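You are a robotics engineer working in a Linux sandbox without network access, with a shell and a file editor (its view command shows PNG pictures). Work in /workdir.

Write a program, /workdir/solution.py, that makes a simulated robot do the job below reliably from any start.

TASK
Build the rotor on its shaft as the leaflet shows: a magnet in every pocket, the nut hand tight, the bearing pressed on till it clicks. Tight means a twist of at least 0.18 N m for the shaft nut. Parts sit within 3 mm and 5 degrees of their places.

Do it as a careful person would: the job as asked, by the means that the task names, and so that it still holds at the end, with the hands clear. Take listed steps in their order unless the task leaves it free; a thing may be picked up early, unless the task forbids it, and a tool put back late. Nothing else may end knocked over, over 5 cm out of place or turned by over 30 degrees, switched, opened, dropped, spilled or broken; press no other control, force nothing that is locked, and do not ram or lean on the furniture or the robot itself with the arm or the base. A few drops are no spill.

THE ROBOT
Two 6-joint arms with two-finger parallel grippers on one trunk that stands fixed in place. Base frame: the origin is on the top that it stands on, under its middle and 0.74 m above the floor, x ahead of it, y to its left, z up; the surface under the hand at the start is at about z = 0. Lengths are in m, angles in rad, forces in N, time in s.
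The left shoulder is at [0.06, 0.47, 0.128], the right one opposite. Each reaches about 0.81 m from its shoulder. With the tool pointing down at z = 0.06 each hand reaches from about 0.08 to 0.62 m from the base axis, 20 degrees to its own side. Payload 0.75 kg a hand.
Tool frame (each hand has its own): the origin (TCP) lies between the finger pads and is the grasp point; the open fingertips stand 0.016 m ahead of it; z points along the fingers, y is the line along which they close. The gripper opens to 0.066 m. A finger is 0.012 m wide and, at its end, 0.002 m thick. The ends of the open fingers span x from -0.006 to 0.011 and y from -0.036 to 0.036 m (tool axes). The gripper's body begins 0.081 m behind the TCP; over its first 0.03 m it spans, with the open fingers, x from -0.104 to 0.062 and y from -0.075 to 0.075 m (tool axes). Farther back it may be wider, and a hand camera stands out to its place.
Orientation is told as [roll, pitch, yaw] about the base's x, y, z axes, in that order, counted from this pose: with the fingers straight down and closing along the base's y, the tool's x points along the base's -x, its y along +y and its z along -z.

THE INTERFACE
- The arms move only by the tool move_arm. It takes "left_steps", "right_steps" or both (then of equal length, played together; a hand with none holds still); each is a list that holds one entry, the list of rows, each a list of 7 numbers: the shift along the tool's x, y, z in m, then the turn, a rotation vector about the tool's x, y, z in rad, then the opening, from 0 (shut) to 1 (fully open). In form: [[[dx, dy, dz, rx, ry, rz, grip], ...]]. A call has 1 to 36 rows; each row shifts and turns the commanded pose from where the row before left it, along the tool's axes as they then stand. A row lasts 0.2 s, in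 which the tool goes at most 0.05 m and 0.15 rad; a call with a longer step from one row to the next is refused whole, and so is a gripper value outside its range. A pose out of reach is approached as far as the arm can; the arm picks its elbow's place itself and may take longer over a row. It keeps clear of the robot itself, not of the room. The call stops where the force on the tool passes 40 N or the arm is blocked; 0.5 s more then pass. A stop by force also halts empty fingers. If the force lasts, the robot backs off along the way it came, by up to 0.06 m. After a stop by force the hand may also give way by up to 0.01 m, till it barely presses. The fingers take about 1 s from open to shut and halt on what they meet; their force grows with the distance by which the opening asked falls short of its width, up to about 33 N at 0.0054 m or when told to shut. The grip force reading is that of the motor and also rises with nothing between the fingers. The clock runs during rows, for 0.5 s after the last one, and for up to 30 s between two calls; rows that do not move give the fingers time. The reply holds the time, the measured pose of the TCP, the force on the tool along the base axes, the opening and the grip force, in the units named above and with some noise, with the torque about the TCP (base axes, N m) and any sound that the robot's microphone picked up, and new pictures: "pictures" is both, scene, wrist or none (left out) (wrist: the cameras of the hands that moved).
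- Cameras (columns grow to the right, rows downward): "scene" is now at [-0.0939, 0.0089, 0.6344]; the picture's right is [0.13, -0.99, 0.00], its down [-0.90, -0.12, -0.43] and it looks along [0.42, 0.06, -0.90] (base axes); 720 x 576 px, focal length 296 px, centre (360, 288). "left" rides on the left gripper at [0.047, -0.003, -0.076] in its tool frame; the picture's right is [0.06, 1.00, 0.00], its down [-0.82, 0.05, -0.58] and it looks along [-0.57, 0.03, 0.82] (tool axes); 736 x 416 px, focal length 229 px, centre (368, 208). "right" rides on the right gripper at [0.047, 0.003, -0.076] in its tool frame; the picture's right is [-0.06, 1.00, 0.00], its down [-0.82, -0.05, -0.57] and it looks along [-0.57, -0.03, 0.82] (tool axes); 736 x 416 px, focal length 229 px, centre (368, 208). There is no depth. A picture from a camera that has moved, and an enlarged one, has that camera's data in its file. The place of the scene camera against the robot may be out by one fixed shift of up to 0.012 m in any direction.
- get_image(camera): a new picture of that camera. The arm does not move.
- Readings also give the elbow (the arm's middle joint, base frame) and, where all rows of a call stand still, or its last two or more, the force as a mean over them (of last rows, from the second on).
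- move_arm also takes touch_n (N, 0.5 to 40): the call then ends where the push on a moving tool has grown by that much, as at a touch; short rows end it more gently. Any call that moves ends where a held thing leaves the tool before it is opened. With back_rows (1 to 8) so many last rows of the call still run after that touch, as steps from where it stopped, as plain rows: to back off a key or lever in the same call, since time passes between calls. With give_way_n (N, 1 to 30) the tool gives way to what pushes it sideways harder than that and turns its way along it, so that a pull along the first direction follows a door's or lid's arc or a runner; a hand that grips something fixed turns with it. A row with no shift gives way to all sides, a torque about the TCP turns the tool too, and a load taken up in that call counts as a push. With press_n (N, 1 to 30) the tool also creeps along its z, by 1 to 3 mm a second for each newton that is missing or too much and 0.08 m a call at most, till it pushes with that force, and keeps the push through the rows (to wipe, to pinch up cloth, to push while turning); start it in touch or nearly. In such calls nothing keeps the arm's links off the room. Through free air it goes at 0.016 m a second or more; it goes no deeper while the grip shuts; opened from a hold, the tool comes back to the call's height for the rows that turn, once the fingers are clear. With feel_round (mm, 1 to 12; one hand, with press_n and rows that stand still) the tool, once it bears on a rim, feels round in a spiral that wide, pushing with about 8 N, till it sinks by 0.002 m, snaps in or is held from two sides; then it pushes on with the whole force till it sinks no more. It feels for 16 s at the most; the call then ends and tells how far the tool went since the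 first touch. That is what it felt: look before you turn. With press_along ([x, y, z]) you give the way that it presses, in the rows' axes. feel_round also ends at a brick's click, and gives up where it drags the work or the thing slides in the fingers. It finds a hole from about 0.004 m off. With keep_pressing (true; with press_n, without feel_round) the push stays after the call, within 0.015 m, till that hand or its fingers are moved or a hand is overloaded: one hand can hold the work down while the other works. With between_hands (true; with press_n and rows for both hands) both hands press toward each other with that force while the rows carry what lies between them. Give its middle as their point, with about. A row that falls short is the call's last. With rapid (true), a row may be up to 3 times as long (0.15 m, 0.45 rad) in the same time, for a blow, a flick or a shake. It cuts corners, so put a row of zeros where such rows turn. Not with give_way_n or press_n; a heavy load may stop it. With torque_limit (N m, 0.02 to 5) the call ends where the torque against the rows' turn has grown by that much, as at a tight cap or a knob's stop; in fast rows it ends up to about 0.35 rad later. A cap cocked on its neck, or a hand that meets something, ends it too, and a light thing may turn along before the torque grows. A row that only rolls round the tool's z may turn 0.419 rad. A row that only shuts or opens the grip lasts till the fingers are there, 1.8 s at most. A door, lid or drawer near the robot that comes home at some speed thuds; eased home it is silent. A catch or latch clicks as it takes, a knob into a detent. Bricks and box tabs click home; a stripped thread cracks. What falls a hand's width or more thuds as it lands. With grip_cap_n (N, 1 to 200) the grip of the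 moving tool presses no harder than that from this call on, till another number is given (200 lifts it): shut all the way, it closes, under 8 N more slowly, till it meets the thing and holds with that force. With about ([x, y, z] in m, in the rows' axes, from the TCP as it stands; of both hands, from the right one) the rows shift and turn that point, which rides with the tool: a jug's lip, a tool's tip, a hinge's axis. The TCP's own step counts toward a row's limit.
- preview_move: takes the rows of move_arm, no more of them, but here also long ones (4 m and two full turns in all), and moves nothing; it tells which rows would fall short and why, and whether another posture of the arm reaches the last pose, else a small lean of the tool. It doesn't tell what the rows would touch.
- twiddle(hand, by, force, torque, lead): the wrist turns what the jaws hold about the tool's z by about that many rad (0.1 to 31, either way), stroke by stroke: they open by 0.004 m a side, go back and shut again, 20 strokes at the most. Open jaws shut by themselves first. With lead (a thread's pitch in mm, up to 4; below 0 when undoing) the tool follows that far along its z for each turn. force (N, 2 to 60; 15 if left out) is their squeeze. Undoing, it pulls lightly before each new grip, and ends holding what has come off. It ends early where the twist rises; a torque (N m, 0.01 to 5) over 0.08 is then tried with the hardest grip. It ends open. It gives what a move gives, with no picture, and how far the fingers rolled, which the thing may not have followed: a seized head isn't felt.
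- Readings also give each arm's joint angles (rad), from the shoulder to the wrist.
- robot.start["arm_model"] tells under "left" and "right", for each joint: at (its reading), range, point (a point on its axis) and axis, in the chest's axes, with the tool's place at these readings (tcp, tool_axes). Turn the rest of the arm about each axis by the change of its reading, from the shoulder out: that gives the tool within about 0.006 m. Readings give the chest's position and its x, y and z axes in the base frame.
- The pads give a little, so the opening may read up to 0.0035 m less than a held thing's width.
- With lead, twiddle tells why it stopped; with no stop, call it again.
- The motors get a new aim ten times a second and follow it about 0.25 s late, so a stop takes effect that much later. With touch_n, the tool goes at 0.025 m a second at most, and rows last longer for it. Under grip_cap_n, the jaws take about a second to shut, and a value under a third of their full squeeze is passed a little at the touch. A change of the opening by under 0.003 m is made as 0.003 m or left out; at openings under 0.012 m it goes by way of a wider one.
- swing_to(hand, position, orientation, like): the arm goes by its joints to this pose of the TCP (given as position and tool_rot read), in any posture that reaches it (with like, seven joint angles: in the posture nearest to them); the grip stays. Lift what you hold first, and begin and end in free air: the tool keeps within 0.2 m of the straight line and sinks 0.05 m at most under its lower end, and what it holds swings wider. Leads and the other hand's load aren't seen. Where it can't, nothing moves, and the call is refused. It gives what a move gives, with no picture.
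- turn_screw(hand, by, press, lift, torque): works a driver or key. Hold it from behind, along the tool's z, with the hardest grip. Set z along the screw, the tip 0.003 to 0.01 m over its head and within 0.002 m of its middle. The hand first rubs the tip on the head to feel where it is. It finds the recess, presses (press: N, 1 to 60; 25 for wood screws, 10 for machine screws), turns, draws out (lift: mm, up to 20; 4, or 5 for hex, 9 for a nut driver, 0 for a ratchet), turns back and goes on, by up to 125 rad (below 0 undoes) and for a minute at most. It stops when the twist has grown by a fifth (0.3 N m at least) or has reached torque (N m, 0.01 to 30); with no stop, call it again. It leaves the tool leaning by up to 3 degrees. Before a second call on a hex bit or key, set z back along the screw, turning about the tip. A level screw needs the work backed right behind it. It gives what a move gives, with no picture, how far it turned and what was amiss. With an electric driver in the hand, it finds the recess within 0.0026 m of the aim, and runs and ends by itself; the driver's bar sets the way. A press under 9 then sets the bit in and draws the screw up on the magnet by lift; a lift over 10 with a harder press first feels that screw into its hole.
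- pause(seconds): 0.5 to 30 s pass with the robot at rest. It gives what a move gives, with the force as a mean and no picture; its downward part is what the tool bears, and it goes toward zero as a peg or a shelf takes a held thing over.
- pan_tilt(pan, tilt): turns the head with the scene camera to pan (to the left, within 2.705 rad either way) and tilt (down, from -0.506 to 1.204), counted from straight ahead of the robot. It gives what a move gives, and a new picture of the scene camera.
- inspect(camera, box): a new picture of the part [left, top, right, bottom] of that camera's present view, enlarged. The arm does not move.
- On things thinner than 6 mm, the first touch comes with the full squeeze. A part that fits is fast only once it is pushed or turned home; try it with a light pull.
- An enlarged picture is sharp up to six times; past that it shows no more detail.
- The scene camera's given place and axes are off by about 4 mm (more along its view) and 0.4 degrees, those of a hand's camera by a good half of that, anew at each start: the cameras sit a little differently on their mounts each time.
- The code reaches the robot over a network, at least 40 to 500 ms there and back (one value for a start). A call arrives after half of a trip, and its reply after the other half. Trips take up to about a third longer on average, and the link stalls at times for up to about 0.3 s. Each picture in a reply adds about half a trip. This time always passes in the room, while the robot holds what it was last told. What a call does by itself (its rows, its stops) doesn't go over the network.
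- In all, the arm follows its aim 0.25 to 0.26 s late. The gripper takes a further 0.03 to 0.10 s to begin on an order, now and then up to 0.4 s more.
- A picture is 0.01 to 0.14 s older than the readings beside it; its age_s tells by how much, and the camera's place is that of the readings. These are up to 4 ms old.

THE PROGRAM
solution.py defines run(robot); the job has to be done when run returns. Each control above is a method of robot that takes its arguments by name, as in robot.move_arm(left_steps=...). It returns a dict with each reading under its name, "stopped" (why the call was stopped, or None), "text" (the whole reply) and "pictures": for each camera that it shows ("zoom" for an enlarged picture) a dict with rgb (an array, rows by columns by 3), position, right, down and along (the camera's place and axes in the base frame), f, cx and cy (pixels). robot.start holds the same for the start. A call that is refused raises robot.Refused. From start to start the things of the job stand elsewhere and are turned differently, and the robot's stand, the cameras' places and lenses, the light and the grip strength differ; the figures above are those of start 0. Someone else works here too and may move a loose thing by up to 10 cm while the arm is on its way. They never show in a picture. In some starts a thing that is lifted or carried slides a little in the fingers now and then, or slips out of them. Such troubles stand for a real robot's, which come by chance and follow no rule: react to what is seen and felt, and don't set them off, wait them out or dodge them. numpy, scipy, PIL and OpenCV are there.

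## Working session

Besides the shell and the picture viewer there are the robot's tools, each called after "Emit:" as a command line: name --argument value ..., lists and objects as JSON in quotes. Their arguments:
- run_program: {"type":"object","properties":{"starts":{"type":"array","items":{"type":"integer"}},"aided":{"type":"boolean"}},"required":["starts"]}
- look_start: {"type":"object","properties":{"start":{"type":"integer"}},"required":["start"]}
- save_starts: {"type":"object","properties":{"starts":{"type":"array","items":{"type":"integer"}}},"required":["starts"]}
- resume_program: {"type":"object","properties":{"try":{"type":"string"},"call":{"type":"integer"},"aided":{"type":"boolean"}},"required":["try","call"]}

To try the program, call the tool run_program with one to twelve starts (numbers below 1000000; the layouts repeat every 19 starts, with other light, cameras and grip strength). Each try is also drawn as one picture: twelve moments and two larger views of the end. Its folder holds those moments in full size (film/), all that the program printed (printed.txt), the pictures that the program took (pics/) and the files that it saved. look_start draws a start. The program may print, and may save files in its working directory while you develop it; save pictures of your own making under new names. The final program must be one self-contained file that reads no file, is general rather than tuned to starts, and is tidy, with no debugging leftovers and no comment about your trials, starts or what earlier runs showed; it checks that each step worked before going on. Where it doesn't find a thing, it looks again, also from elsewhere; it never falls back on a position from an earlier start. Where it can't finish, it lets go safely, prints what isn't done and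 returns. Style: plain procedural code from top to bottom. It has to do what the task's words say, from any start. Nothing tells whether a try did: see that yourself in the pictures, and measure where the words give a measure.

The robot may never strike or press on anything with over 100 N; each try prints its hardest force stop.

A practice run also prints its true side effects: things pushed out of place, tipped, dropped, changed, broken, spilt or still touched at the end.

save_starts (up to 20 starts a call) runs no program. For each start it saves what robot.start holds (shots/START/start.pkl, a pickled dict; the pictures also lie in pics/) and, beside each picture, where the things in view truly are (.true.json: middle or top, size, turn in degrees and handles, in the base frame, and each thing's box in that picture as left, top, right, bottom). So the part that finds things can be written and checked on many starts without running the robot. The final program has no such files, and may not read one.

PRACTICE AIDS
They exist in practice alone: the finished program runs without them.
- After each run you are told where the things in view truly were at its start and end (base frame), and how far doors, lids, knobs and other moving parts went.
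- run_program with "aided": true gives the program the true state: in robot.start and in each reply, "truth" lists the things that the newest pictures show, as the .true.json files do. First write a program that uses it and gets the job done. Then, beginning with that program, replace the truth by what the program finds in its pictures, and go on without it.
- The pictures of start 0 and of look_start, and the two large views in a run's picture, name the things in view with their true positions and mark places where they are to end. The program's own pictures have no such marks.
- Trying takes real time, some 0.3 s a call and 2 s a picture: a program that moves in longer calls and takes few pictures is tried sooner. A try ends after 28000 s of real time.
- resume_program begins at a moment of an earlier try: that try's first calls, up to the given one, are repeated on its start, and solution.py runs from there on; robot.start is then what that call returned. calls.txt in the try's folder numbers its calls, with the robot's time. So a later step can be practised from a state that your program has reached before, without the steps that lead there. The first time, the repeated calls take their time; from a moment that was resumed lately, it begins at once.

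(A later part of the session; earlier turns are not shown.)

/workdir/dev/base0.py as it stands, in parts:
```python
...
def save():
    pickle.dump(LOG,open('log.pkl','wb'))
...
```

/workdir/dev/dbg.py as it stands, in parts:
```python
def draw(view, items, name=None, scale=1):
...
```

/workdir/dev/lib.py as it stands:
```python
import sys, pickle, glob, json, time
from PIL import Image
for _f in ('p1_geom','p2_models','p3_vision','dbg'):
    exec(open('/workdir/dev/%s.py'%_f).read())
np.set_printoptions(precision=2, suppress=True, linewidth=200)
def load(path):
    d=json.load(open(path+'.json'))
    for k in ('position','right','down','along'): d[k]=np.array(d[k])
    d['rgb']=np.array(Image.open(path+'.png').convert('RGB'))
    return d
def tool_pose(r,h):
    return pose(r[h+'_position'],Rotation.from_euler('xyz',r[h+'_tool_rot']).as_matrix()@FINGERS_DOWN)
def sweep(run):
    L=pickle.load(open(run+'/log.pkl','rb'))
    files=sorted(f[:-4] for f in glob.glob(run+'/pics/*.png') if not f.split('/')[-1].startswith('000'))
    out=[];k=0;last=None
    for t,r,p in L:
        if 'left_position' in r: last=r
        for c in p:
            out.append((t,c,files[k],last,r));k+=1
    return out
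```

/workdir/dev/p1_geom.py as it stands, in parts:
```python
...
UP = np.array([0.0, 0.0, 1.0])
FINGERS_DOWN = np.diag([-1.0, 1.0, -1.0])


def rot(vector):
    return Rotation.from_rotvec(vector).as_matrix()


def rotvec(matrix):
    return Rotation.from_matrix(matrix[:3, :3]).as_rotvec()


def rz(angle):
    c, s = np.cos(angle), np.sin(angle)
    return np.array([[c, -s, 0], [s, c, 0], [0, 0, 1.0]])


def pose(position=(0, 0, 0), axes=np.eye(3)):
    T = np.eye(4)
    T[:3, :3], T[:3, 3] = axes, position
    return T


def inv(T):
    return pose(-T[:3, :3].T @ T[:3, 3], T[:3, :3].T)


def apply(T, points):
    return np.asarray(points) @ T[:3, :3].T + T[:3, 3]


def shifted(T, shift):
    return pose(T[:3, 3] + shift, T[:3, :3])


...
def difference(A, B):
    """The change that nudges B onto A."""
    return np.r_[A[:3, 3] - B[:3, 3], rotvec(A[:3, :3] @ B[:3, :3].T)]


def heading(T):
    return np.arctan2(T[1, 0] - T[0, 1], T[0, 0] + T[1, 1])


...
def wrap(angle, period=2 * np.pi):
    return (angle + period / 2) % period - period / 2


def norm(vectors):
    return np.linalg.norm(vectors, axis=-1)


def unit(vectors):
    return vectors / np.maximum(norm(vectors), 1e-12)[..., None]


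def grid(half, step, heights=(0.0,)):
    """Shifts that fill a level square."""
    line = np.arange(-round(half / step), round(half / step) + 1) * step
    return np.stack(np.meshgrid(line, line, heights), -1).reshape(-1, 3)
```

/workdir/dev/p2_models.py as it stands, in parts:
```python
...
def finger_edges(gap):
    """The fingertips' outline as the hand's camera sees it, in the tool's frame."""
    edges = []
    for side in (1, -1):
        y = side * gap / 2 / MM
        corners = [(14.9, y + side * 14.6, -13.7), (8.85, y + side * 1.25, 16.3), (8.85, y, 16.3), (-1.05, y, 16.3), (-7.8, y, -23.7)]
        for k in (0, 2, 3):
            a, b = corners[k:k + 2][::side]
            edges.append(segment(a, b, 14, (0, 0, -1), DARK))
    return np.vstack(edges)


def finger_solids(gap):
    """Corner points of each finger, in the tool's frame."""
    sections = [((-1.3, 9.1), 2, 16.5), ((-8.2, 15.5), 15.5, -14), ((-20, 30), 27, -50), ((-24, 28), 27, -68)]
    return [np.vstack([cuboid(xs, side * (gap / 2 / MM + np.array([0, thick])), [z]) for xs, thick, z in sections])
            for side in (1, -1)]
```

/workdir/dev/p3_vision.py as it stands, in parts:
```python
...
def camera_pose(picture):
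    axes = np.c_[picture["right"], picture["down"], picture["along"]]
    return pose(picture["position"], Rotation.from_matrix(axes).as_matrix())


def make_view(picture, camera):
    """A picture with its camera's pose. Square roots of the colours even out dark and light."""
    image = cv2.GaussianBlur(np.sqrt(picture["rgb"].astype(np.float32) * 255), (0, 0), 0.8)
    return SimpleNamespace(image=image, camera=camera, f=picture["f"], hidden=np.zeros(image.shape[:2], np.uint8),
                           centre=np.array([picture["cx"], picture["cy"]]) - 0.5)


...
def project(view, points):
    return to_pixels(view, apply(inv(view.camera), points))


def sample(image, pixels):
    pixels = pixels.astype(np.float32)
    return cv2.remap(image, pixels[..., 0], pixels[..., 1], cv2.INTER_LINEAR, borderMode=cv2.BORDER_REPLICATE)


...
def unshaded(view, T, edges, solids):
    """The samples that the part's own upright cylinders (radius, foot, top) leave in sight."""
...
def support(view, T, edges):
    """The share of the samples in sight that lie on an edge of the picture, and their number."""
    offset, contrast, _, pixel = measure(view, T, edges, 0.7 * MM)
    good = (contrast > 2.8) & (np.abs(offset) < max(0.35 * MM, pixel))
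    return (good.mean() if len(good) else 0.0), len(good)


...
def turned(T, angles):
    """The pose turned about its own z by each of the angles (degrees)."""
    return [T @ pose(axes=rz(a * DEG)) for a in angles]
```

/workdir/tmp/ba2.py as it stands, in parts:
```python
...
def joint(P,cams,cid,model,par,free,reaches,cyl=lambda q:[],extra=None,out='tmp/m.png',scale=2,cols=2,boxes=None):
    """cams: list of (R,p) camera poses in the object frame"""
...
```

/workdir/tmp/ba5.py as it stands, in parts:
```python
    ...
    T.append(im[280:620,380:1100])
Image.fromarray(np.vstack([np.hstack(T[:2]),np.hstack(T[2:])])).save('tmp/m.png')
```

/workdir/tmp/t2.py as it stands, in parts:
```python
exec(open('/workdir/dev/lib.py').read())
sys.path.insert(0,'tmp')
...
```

```bash
cd /workdir; python3 - <<'E'
s=open('dev/p2_models.py').read()
s=s.replace("[(14.9, y + side * 14.6, -13.7), (8.85, y + side * 1.25, 16.3), (8.85, y, 16.3), (-1.05, y, 16.3), (-7.8, y, -23.7)]","[(14.53, y + side * 14.6, -13.7), (8.48, y + side * 1.25, 16.3), (8.48, y, 16.3), (-1.42, y, 16.3), (-8.17, y, -23.7)]")
s=s.replace("[((-1.3, 9.1), 2, 16.5), ((-8.2, 15.5), 15.5, -14), ((-20, 30), 27, -50), ((-24, 28), 27, -68)]","[((-1.7, 8.7), 2, 16.5), ((-8.5, 15), 15.5, -14), ((-20, 27), 27, -50), ((-24, 26), 27, -68)]")
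open('dev/p2_models.py','w').write(s)
E
cat > dev/p4_arm.py <<'E'
# ---------------------------------------------------------------- the arms
# The motors' readings are off by an angle at each joint. "Read" poses are in the robot's terms,
# all others are true ones.


def read_pose(reply, name):
    axes = Rotation.from_euler("xyz", reply[name + "_tool_rot"]).as_matrix() @ FINGERS_DOWN
    return pose(reply[name + "_position"], axes)


def make_arm(robot, name):
    model, chest = robot.start["arm_model"][name], np.array(robot.start["chest position"])
    used = [k for k, axis in enumerate(model["axis"]) if any(axis)]
    axes, points, at, limits = (np.array(model[key], float)[used] for key in ("axis", "point", "at", "range"))
    home = pose(model["tcp"] + chest, Rotation.from_matrix(np.transpose(model["tool_axes"])).as_matrix())
    arm = SimpleNamespace(robot=robot, name=name, axes=unit(axes), points=points + chest, at=at, limits=limits, home=home,
                          offsets=np.zeros(6), shift=np.zeros(3), aim=read_pose(robot.start, name), opening=FULL_GAP)
    arm.mount = inv(arm.aim) @ camera_pose(robot.start["pictures"][name])
    take_readings(arm, robot.start)
    return arm


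def forward(arm, joints):
    """The tool's pose at these joint angles, and how it is nudged by a turn of each joint."""
    T, axes, points = np.eye(4), [], []
    for axis, point, R in zip(arm.axes, arm.points, rot(arm.axes * (joints - arm.at)[:, None])):
        axes.append(T[:3, :3] @ axis)
        points.append(apply(T, point))
        T = T @ pose(point - R @ point, R)
    T = T @ arm.home
    return T, np.c_[np.cross(axes, T[:3, 3] - np.array(points)), axes].T


def bearing(arm, T):
    x, y, _ = apply(T, (0, 0, -WRIST)) - arm.points[1]
    return np.arctan2(y, x)


def inverse(arm, T):
    """The joint angles that bring the tool to this pose, or as near as they can."""
    joints = arm.at.copy()
    joints[0] += arm.axes[0, 2] * (bearing(arm, T) - bearing(arm, arm.home))
    joints[5] += np.sign(arm.axes[5, 2]) * (heading(T @ inv(arm.home)) - bearing(arm, T) + bearing(arm, arm.home))
    for _ in range(20):
        here, J = forward(arm, joints)
        step = np.linalg.solve(J.T @ J + 1e-6 * np.eye(6), J.T @ difference(T, here))
        joints += step * min(1, 0.4 / max(np.abs(step).max(), 1e-9))
        if np.abs(step).max() < 1e-5:
            break
    return wrap(joints)


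def joints_for(arm, T):
    """What the joints read when the tool truly is at this pose."""
    return wrap(inverse(arm, shifted(T, -arm.shift)) - arm.offsets)


def true_pose(arm, joints):
    return shifted(forward(arm, joints + arm.offsets)[0], arm.shift)


def take_readings(arm, reply):
    arm.reply = reply
    arm.read = read_pose(reply, arm.name)
    arm.joints = inverse(arm, arm.read)
    arm.tool = true_pose(arm, arm.joints)
    arm.gap = reply[arm.name + "_finger_gap"]


def command(arm, aims, rest=2, **options):
    """Takes the commanded pose through the given read poses, a row for each, and then rests."""
    rows = []
    for aim in list(aims) + [aims[-1] if len(aims) else arm.aim] * rest:
        step = inv(arm.aim) @ aim
        rows.append([*map(float, step[:3, 3]), *map(float, rotvec(step)), float(np.clip(arm.opening / FULL_GAP, 0, 1))])
        arm.aim = aim
    for k in range(0, len(rows), 36):
        reply = arm.robot.move_arm(**{arm.name + "_steps": [rows[k:k + 36]]}, **options)
        take_readings(arm, reply)
        if reply["stopped"] or "as far as the arm can" in reply["text"]:
            arm.aim = arm.read
            return False
    return True


def line(arm, A, B, stride):
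    """Poses on the straight way from A to B. The tool turns the way that its last joint allows."""
    turn = wrap(bearing(arm, B) - bearing(arm, A))
    turn += np.sign(arm.axes[5, 2]) * (inverse(arm, B)[5] - inverse(arm, A)[5])
    tilt = rotvec(rz(-turn) @ B[:3, :3] @ A[:3, :3].T)
    shift = B[:3, 3] - A[:3, 3]
    count = int(max(norm(shift) / stride, (abs(turn) + norm(tilt)) / 0.145)) + 1
    return [pose(A[:3, 3] + s * shift, rz(s * turn) @ rot(s * tilt) @ A[:3, :3]) for s in np.arange(1, count + 1) / count]


def hand_pose(position, yaw):
    """The tool with its fingers straight down. At yaw 0 its camera is on the side of -x."""
    return pose(position, rz(yaw) @ FINGERS_DOWN)


def move(arm, T, stride=0.035, rest=2, **options):
    return command(arm, line(arm, arm.aim, forward(arm, joints_for(arm, T))[0], stride), rest, **options)


E
python3 - <<'E'
s=open('/workdir/dev/p1_geom.py').read()
s=s.replace("FINGERS_DOWN = np.diag([-1.0, 1.0, -1.0])\n","FINGERS_DOWN = np.diag([-1.0, 1.0, -1.0])\nFULL_GAP = 0.066\nWRIST = 0.2  # from the TCP back to the wrist\n")
open('/workdir/dev/p1_geom.py','w').write(s)
E
cat > dev/f1.py <<'E'
import pickle
def run(robot):
    out=[]
    arm=make_arm(robot,'right')
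    for pos in ((0.22,-0.02,0.13),(0.15,-0.08,0.13)):
        move(arm,hand_pose((pos[0],pos[1]-0.05,0.2),1.0)); move(arm,hand_pose(np.array(pos)+[0,-0.03,0.02],1.0),rest=4)
        q0=inverse(arm,arm.aim)
        for j,step in enumerate((0.002,0.005,0.005,0.002,0.003,0.003)):
            q=q0.copy()
            for s in [1]*5+[-1]*10+[1]*10+[-1]*5:
                q[j]+=s*step
                command(arm,[forward(arm,q)[0]],rest=1)
                out.append((j,q.copy(),arm.joints.copy(),arm.read.copy(),arm.reply['right_joint angles'],arm.reply['right_wrist_force'],arm.reply['time_s']))
        for k in range(8):
            command(arm,[],rest=3)
            out.append((6,q.copy(),arm.joints.copy(),arm.read.copy(),arm.reply['right_joint angles'],arm.reply['right_wrist_force'],arm.reply['time_s']))
    pickle.dump(out,open('f1.pkl','wb'))
E
cat dev/p1_geom.py dev/p2_models.py dev/p3_vision.py dev/p4_arm.py dev/f1.py > solution.py
```

```text
(no output)
```

Emit:
run_program --starts '[0,1]' --aided true

```text
start 0: the program ran to its end; ended at 482 s after 380 calls; force stops 0; side effects: none; picture: runs/008_start0/film.png
truly, at the start (base frame, m): lamination stack middle [0.351, 0.041, 0.016], turned 68.0 degrees; brass end disc middle [0.215, 0.142, 0.017], turned -120.0 degrees; brass end disc middle [0.215, 0.238, 0.017], turned -40.0 degrees; magnet blank middle [0.222, -0.14, 0.02], turned -90.0 degrees; magnet blank middle [0.222, -0.19, 0.02], turned -90.0 degrees; magnet blank middle [0.222, -0.24, 0.02], turned -90.0 degrees; magnet blank middle [0.278, -0.14, 0.02], turned -90.0 degrees; magnet blank middle [0.278, -0.19, 0.02], turned -90.0 degrees; magnet blank middle [0.278, -0.24, 0.02], turned -90.0 degrees; shaft nut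 middle [0.348, -0.096, 0.005], turned 174.0 degrees; rotor bearing middle [0.109, -0.245, 0.005], turned -10.0 degrees; clipboard middle [0.515, 0.46, 0.009], turned -95.0 degrees; rotor leaflet middle [0.521, 0.073, 0.133], turned -95.0 degrees
truly, at the end (base frame, m): lamination stack middle [0.351, 0.041, 0.016], turned 68.0 degrees; brass end disc middle [0.215, 0.142, 0.017], turned -120.0 degrees; brass end disc middle [0.215, 0.238, 0.017], turned -40.0 degrees; magnet blank middle [0.222, -0.14, 0.02], turned -90.0 degrees; magnet blank middle [0.222, -0.19, 0.02], turned -90.0 degrees; magnet blank middle [0.222, -0.24, 0.02], turned -90.0 degrees; magnet blank middle [0.278, -0.14, 0.02], turned -90.0 degrees; magnet blank middle [0.278, -0.19, 0.02], turned -90.0 degrees; magnet blank middle [0.278, -0.24, 0.02], turned -90.0 degrees; rotor bearing middle [0.109, -0.245, 0.005], turned -10.0 degrees; clipboard middle [0.515, 0.46, 0.009], turned -95.0 degrees; rotor leaflet middle [0.521, 0.073, 0.133], turned -95.0 degrees

start 1: the program ran to its end; ended at 410 s after 380 calls; force stops 0; side effects: none; picture: runs/008_start1/film.png
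truly, at the start (base frame, m): lamination stack middle [0.375, -0.094, 0.016], turned 15.0 degrees; brass end disc middle [0.215, 0.142, 0.017], turned -120.0 degrees; brass end disc middle [0.215, 0.238, 0.017], turned -40.0 degrees; magnet blank middle [0.222, -0.14, 0.02], turned -90.0 degrees; magnet blank middle [0.222, -0.19, 0.02], turned -90.0 degrees; magnet blank middle [0.222, -0.24, 0.02], turned -90.0 degrees; magnet blank middle [0.278, -0.14, 0.02], turned -90.0 degrees; magnet blank middle [0.278, -0.19, 0.02], turned -90.0 degrees; magnet blank middle [0.278, -0.24, 0.02], turned -90.0 degrees; shaft nut middle [0.375, 0.137, 0.005], turned -79.0 degrees; rotor bearing middle [0.061, -0.094, 0.005], turned 24.0 degrees; clipboard middle [0.515, 0.46, 0.009], turned -95.0 degrees; rotor leaflet middle [0.525, -0.009, 0.133], turned -89.0 degrees
truly, at the end (base frame, m): lamination stack middle [0.375, -0.094, 0.016], turned 15.0 degrees; brass end disc middle [0.215, 0.142, 0.017], turned -120.0 degrees; brass end disc middle [0.215, 0.238, 0.017], turned -40.0 degrees; magnet blank middle [0.222, -0.14, 0.02], turned -90.0 degrees; magnet blank middle [0.222, -0.19, 0.02], turned -90.0 degrees; magnet blank middle [0.222, -0.24, 0.02], turned -90.0 degrees; magnet blank middle [0.278, -0.14, 0.02], turned -90.0 degrees; magnet blank middle [0.278, -0.19, 0.02], turned -90.0 degrees; magnet blank middle [0.278, -0.24, 0.02], turned -90.0 degrees; shaft nut middle [0.375, 0.137, 0.005], turned -79.0 degrees; rotor bearing middle [0.061, -0.094, 0.005], turned 24.0 degrees; clipboard middle [0.515, 0.46, 0.009], turned -95.0 degrees; rotor leaflet middle [0.525, -0.009, 0.133], turned -89.0 degrees
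```

```bash
cd /workdir; cat > tmp/t5.py <<'E'
exec(open('/workdir/dev/lib.py').read())
try:
    import matplotlib; print('mpl')
except Exception as e: print(e)
def plot(series,W=280,H=220,title=''):
    im=np.full((H,W,3),255,np.uint8)
    allp=np.vstack(series); lo=allp.min(0)-1e-9; hi=allp.max(0)+1e-9
    for k,s in enumerate(series):
        p=(s-lo)/(hi-lo)*[W-30,-(H-40)]+[15,H-15]
        cv2.polylines(im,[p.astype(np.int32)],False,[(200,0,0),(0,130,0),(0,0,200),(150,0,150)][k%4],1,cv2.LINE_AA)
        for q in p: cv2.circle(im,tuple(q.astype(int)),2,[(200,0,0),(0,130,0),(0,0,200),(150,0,150)][k%4],-1)
    cv2.putText(im,title+' x %.0f..%.0f y %.0f..%.0f'%(lo[0],hi[0],lo[1],hi[1]),(3,12),0,0.38,(0,0,0))
    return im
rows=[]
for n in (0,1):
    out=pickle.load(open('runs/008_start%d/f1.pkl'%n,'rb'))
    for half in (out[:188],out[188:]):
        ims=[]
        for j in range(6):
            D=[o for o in half if o[0]==j]
            c=np.array([o[1][j] for o in D]);a=np.array([o[2][j] for o in D])
            ims.append(plot([np.c_[c-c[-1],a-c[-1]]*1000],title='j%d'%j))
        rows.append(np.hstack(ims))
        print(np.array([o[3][:3,3] for o in half if o[0]==6]).T*1000)
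Image.fromarray(np.vstack(rows)).save('tmp/m.png')
E
python3 tmp/t5.py
```

```text
No module named 'matplotlib'
[[222.1 222.1 222.1 222.1 222.1 222.1 222.  222. ]
 [-50.6 -50.6 -50.6 -50.6 -50.6 -50.6 -50.4 -50.4]
 [147.4 147.5 147.5 147.6 147.6 147.6 148.1 148.1]]
[[ 152.2  152.2  152.2  152.2  152.1  152.1  152.1  152.1]
 [-110.3 -110.3 -110.3 -110.4 -110.4 -110.4 -110.4 -110.4]
 [ 148.1  148.   147.9  147.8  147.8  147.7  147.7  147.6]]
[[222.4 222.4 222.4 222.3 222.3 222.3 222.3 222.3]
 [-50.6 -50.7 -50.7 -50.7 -50.8 -50.8 -50.8 -50.8]
 [147.6 147.6 147.6 147.6 147.6 147.6 147.6 147.6]]
[[ 152.4  152.4  152.4  152.4  152.4  152.4  152.3  152.3]
 [-111.6 -111.6 -111.7 -111.7 -111.7 -111.8 -111.8 -111.8]
 [ 148.3  148.3  148.4  148.4  148.4  148.4  148.4  148.5]]
```

View /workdir/tmp/m.png

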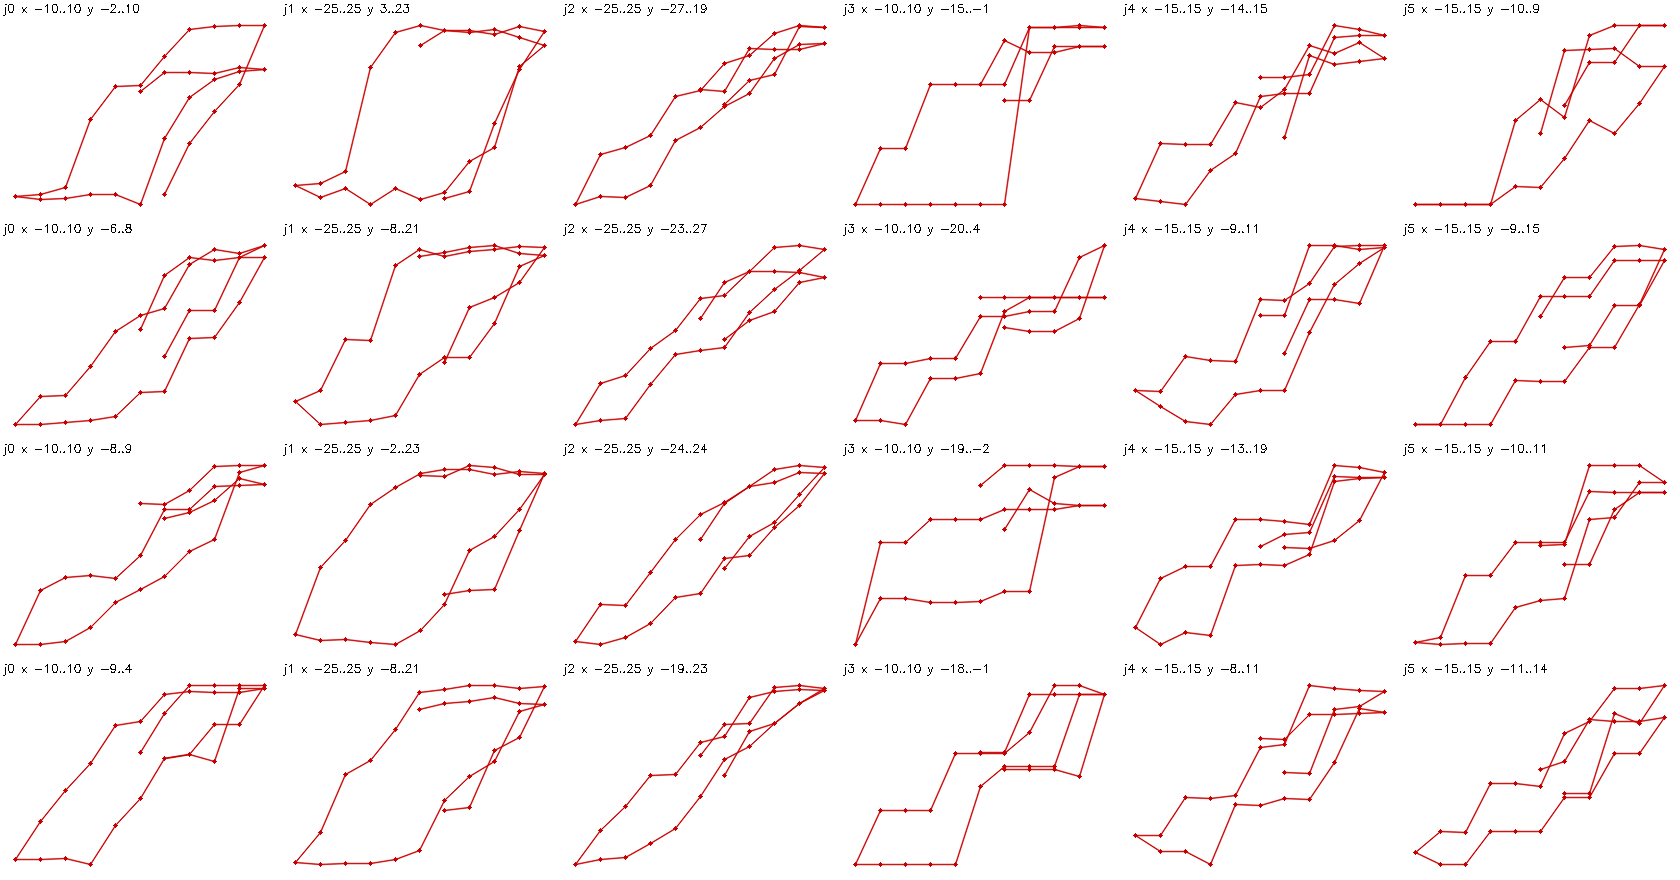

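```bash
cd /workdir; cat > tmp/t6.py <<'E'
exec(open('/workdir/dev/lib.py').read())
ims=[]
for n in range(19):
    st=pickle.load(open('shots/%d/start.pkl'%n,'rb'))
    p=st['pictures']['scene']
    v=make_view(p,camera_pose(p))
    pts=grid(0.25,0.01)+[0.15,0,0]
    tab=np.median(sample(v.image,project(v,pts)[None])[0],0)
    rel=v.image/tab
    tr=json.load(open(glob.glob('shots/%d/pics/*scene*.true.json'%n)[0]))
    tr=tr if isinstance(tr,list) else tr.get('things',tr)
    lf=[t for t in tr if 'leaflet' in t['name']][0]
    b=[int(x) for x in lf['box']]
    box=rel[b[1]:b[3],b[0]:b[2]].reshape(-1,3)
    print(n,st['head pan, tilt'],p['f'],'table',tab,'leaf',np.percentile(box,70,axis=0))
    m=((rel[...,0]>1.25)&(rel[...,2]>1.03)).astype(np.uint8)
    ims.append(cv2.resize(np.where(m[...,None]>0,[255,0,0],p['rgb']).astype(np.uint8),None,fx=0.45,fy=0.45,interpolation=cv2.INTER_AREA))
ims.append(ims[-1]*0)
Image.fromarray(np.vstack([np.hstack(ims[k:k+5]) for k in range(0,20,5)])).save('tmp/m.png')
E
python3 tmp/t6.py
```

```text
0 [0.134, 1.129] 296.3 table [170.07 187.45 184.68] leaf [1.38 1.23 1.19]
1 [-0.208, 1.201] 275.9 table [166.59 184.28 185.71] leaf [1.38 1.22 1.15]
2 [0.162, 1.201] 373.1 table [172.06 187.83 187.53] leaf [1.33 1.19 1.14]
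3 [0.002, 1.084] 268.3 table [155.63 176.48 177.3 ] leaf [1.36 1.21 1.17]
4 [-0.058, 1.199] 303.4 table [162.51 179.02 176.94] leaf [1.34 1.2  1.15]
5 [0.138, 0.942] 289.5 table [173.22 192.55 190.26] leaf [1.28 1.15 1.11]
6 [0.122, 1.129] 270.3 table [160.59 177.83 175.8 ] leaf [1.2  1.07 1.02]
7 [0.204, 1.07] 320.9 table [159.6  180.83 181.61] leaf [1.33 1.18 1.13]
8 [0.08, 1.105] 369.7 table [171.77 183.97 180.87] leaf [1.37 1.23 1.17]
9 [0.002, 1.079] 323.0 table [167.81 182.8  180.52] leaf [1.29 1.17 1.12]
10 [-0.335, 1.201] 324.0 table [145.32 168.   169.53] leaf [1.44 1.26 1.19]
11 [-0.211, 1.157] 275.7 table [136.01 160.09 162.08] leaf [1.43 1.23 1.19]Traceback (most recent call last):
  File "/workdir/tmp/t6.py", line 12, in <module>
    lf=[t for t in tr if 'leaflet' in t['name']][0]
       ~~~~~~~~~~~~~~~~~~~~~~~~~~~~~~~~~~~~~~~~~^^^
IndexError: list index out of range
```

View /workdir/tmp/m.png

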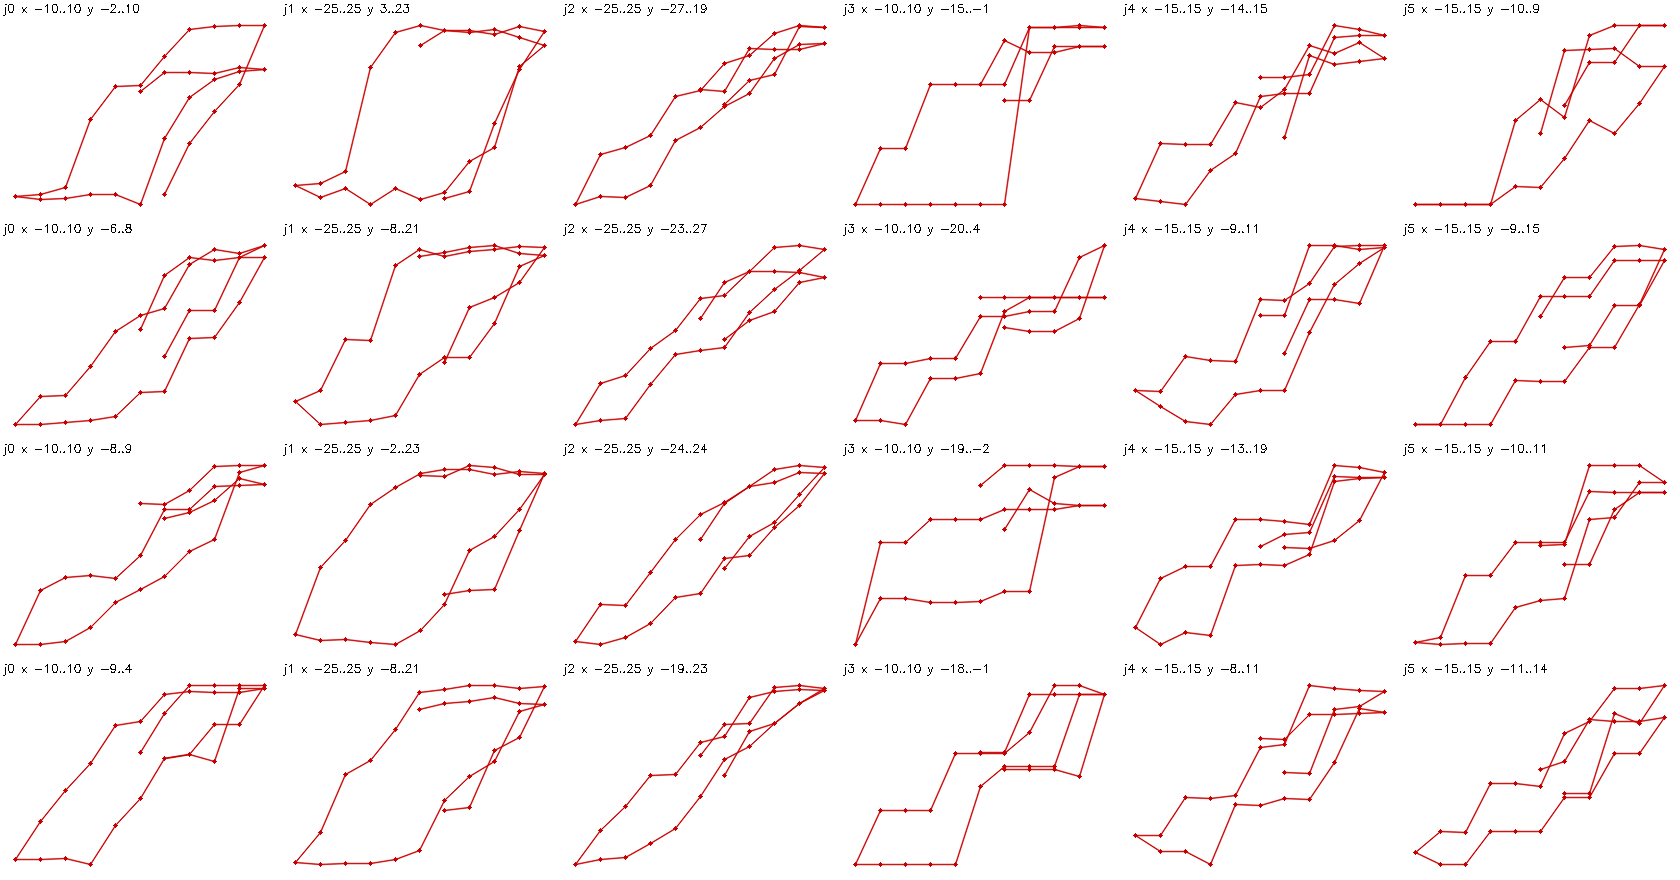

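```bash
cd /workdir; cat > tmp/t6.py <<'E'
exec(open('/workdir/dev/lib.py').read())
from scipy import ndimage
ims=[]
for n in range(19):
    st=pickle.load(open('shots/%d/start.pkl'%n,'rb'))
    p=st['pictures']['scene']
    v=make_view(p,camera_pose(p))
    pts=grid(0.25,0.01)+[0.15,0,0]
    tab=np.median(sample(v.image,project(v,pts)[None])[0],0)
    rel=v.image/tab
    w=rel[...,0]/rel[...,2]
    m=((rel[...,0]>1.12)&(w>1.10)&(w<1.3)).astype(np.uint8)
    m=cv2.morphologyEx(m,cv2.MORPH_OPEN,np.ones((3,3)))
    ims.append(cv2.resize(np.where(m[...,None]>0,[255,0,0],p['rgb']).astype(np.uint8),None,fx=0.45,fy=0.45,interpolation=cv2.INTER_AREA))
ims.append(ims[-1]*0)
Image.fromarray(np.vstack([np.hstack(ims[k:k+5]) for k in range(0,20,5)])).save('tmp/m.png')
E
python3 tmp/t6.py
```

```text
(no output)
```

View /workdir/tmp/m.png

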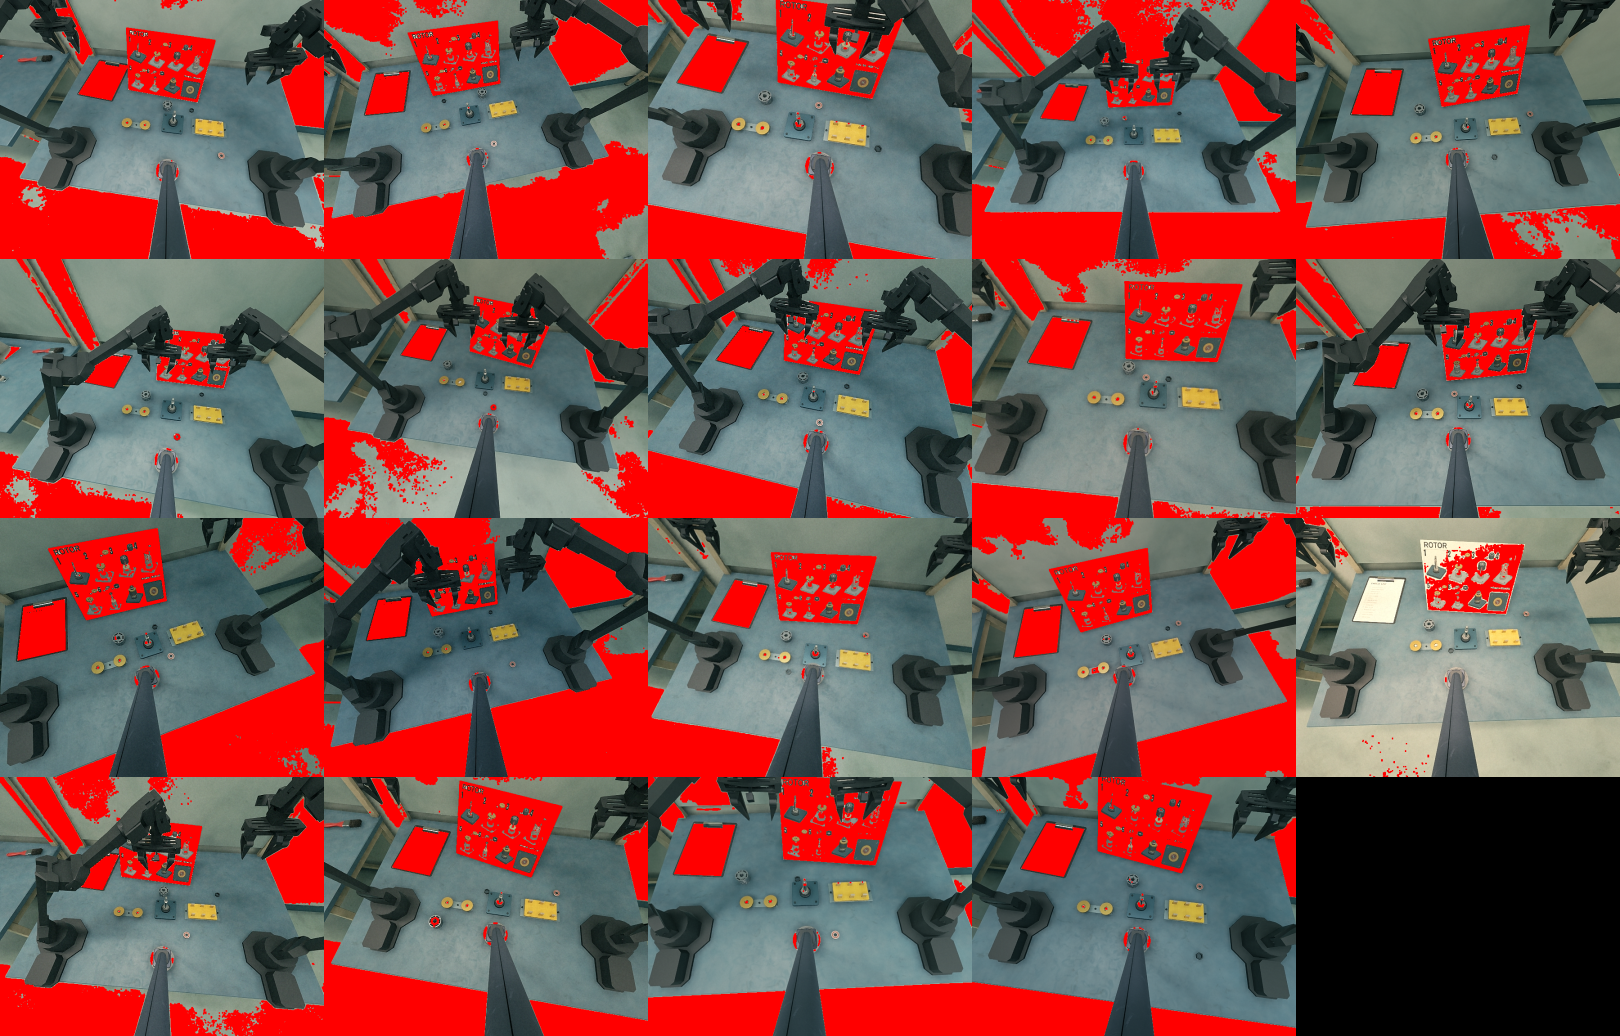

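```bash
cd /workdir; cat > tmp/t7.py <<'E'
exec(open('/workdir/dev/lib.py').read())
ims=[]
for n in (0,3,16):
  res=pickle.load(open('tmp/sw_%d.pkl'%n,'rb'))
  for i in (6,7,10,28+7,28+10):
    t,h,r,C,P,s,f,fz=res[i]
    v=make_view(load(fz),C)
    sc=[]
    for Q in turned(P,(0,90,180,270)):
        sc.append('%.2f/%d %.2f/%d'%(support(v,Q,unshaded(v,Q,STAND_HEXAGON,STAND_SOLIDS))+support(v,Q,STAND_KEY)))
    print(n,i,sc)
    im=draw(v,[(P,STAND_KEY)])
    c=project(v,apply(P,(0,0,0.065))).astype(int)
    im=np.pad(im,((200,200),(200,200),(0,0)))[c[1]+200-150:c[1]+200+150,c[0]+200-130:c[0]+200+130]
    ims.append(im)
Image.fromarray(np.vstack([np.hstack(ims[k:k+5]) for k in range(0,15,5)])).save('tmp/m.png')
E
python3 tmp/t7.py
```

```text
0 6 ['1.00/21 0.00/0', '0.05/20 0.10/20', '1.00/21 0.00/20', '0.05/20 0.00/0']
0 7 ['1.00/20 0.50/20', '0.10/21 0.05/20', '1.00/20 0.00/0', '0.10/21 0.00/0']
0 10 ['0.95/22 0.00/20', '0.05/21 0.30/20', '0.95/22 0.00/0', '0.05/21 0.00/0']
0 35 ['1.00/21 0.45/20', '0.05/21 0.00/0', '1.00/21 0.00/0', '0.05/21 0.05/20']
0 38 ['1.00/21 0.25/20', '0.24/21 0.00/0', '1.00/21 0.00/0', '0.24/21 0.15/20']
3 6 ['0.90/21 0.00/0', '0.20/20 0.00/20', '0.90/21 0.00/20', '0.20/20 0.00/0']
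3 7 ['1.00/20 0.50/20', '0.05/21 0.00/20', '1.00/20 0.00/0', '0.05/21 0.00/0']
3 10 ['0.64/22 0.05/20', '0.05/21 0.10/20', '0.64/22 0.00/0', '0.05/21 0.00/0']
3 35 ['1.00/20 0.45/20', '0.00/21 0.00/0', '1.00/20 0.00/0', '0.00/21 0.00/20']
3 38 ['1.00/21 0.50/20', '0.05/21 0.00/0', '1.00/21 0.00/0', '0.05/21 0.15/20']
16 6 ['1.00/21 0.00/0', '0.14/21 0.15/20', '1.00/21 0.00/20', '0.14/21 0.00/0']
16 7 ['1.00/21 0.50/20', '0.10/21 0.00/20', '1.00/21 0.00/0', '0.10/21 0.00/0']
16 10 ['0.77/22 0.05/20', '0.10/21 0.10/20', '0.77/22 0.00/0', '0.10/21 0.00/0']
16 35 ['1.00/20 0.50/20', '0.00/21 0.00/0', '1.00/20 0.00/0', '0.00/21 0.00/20']
16 38 ['0.68/22 0.50/20', '0.05/21 0.00/0', '0.68/22 0.00/0', '0.05/21 0.10/20']
```

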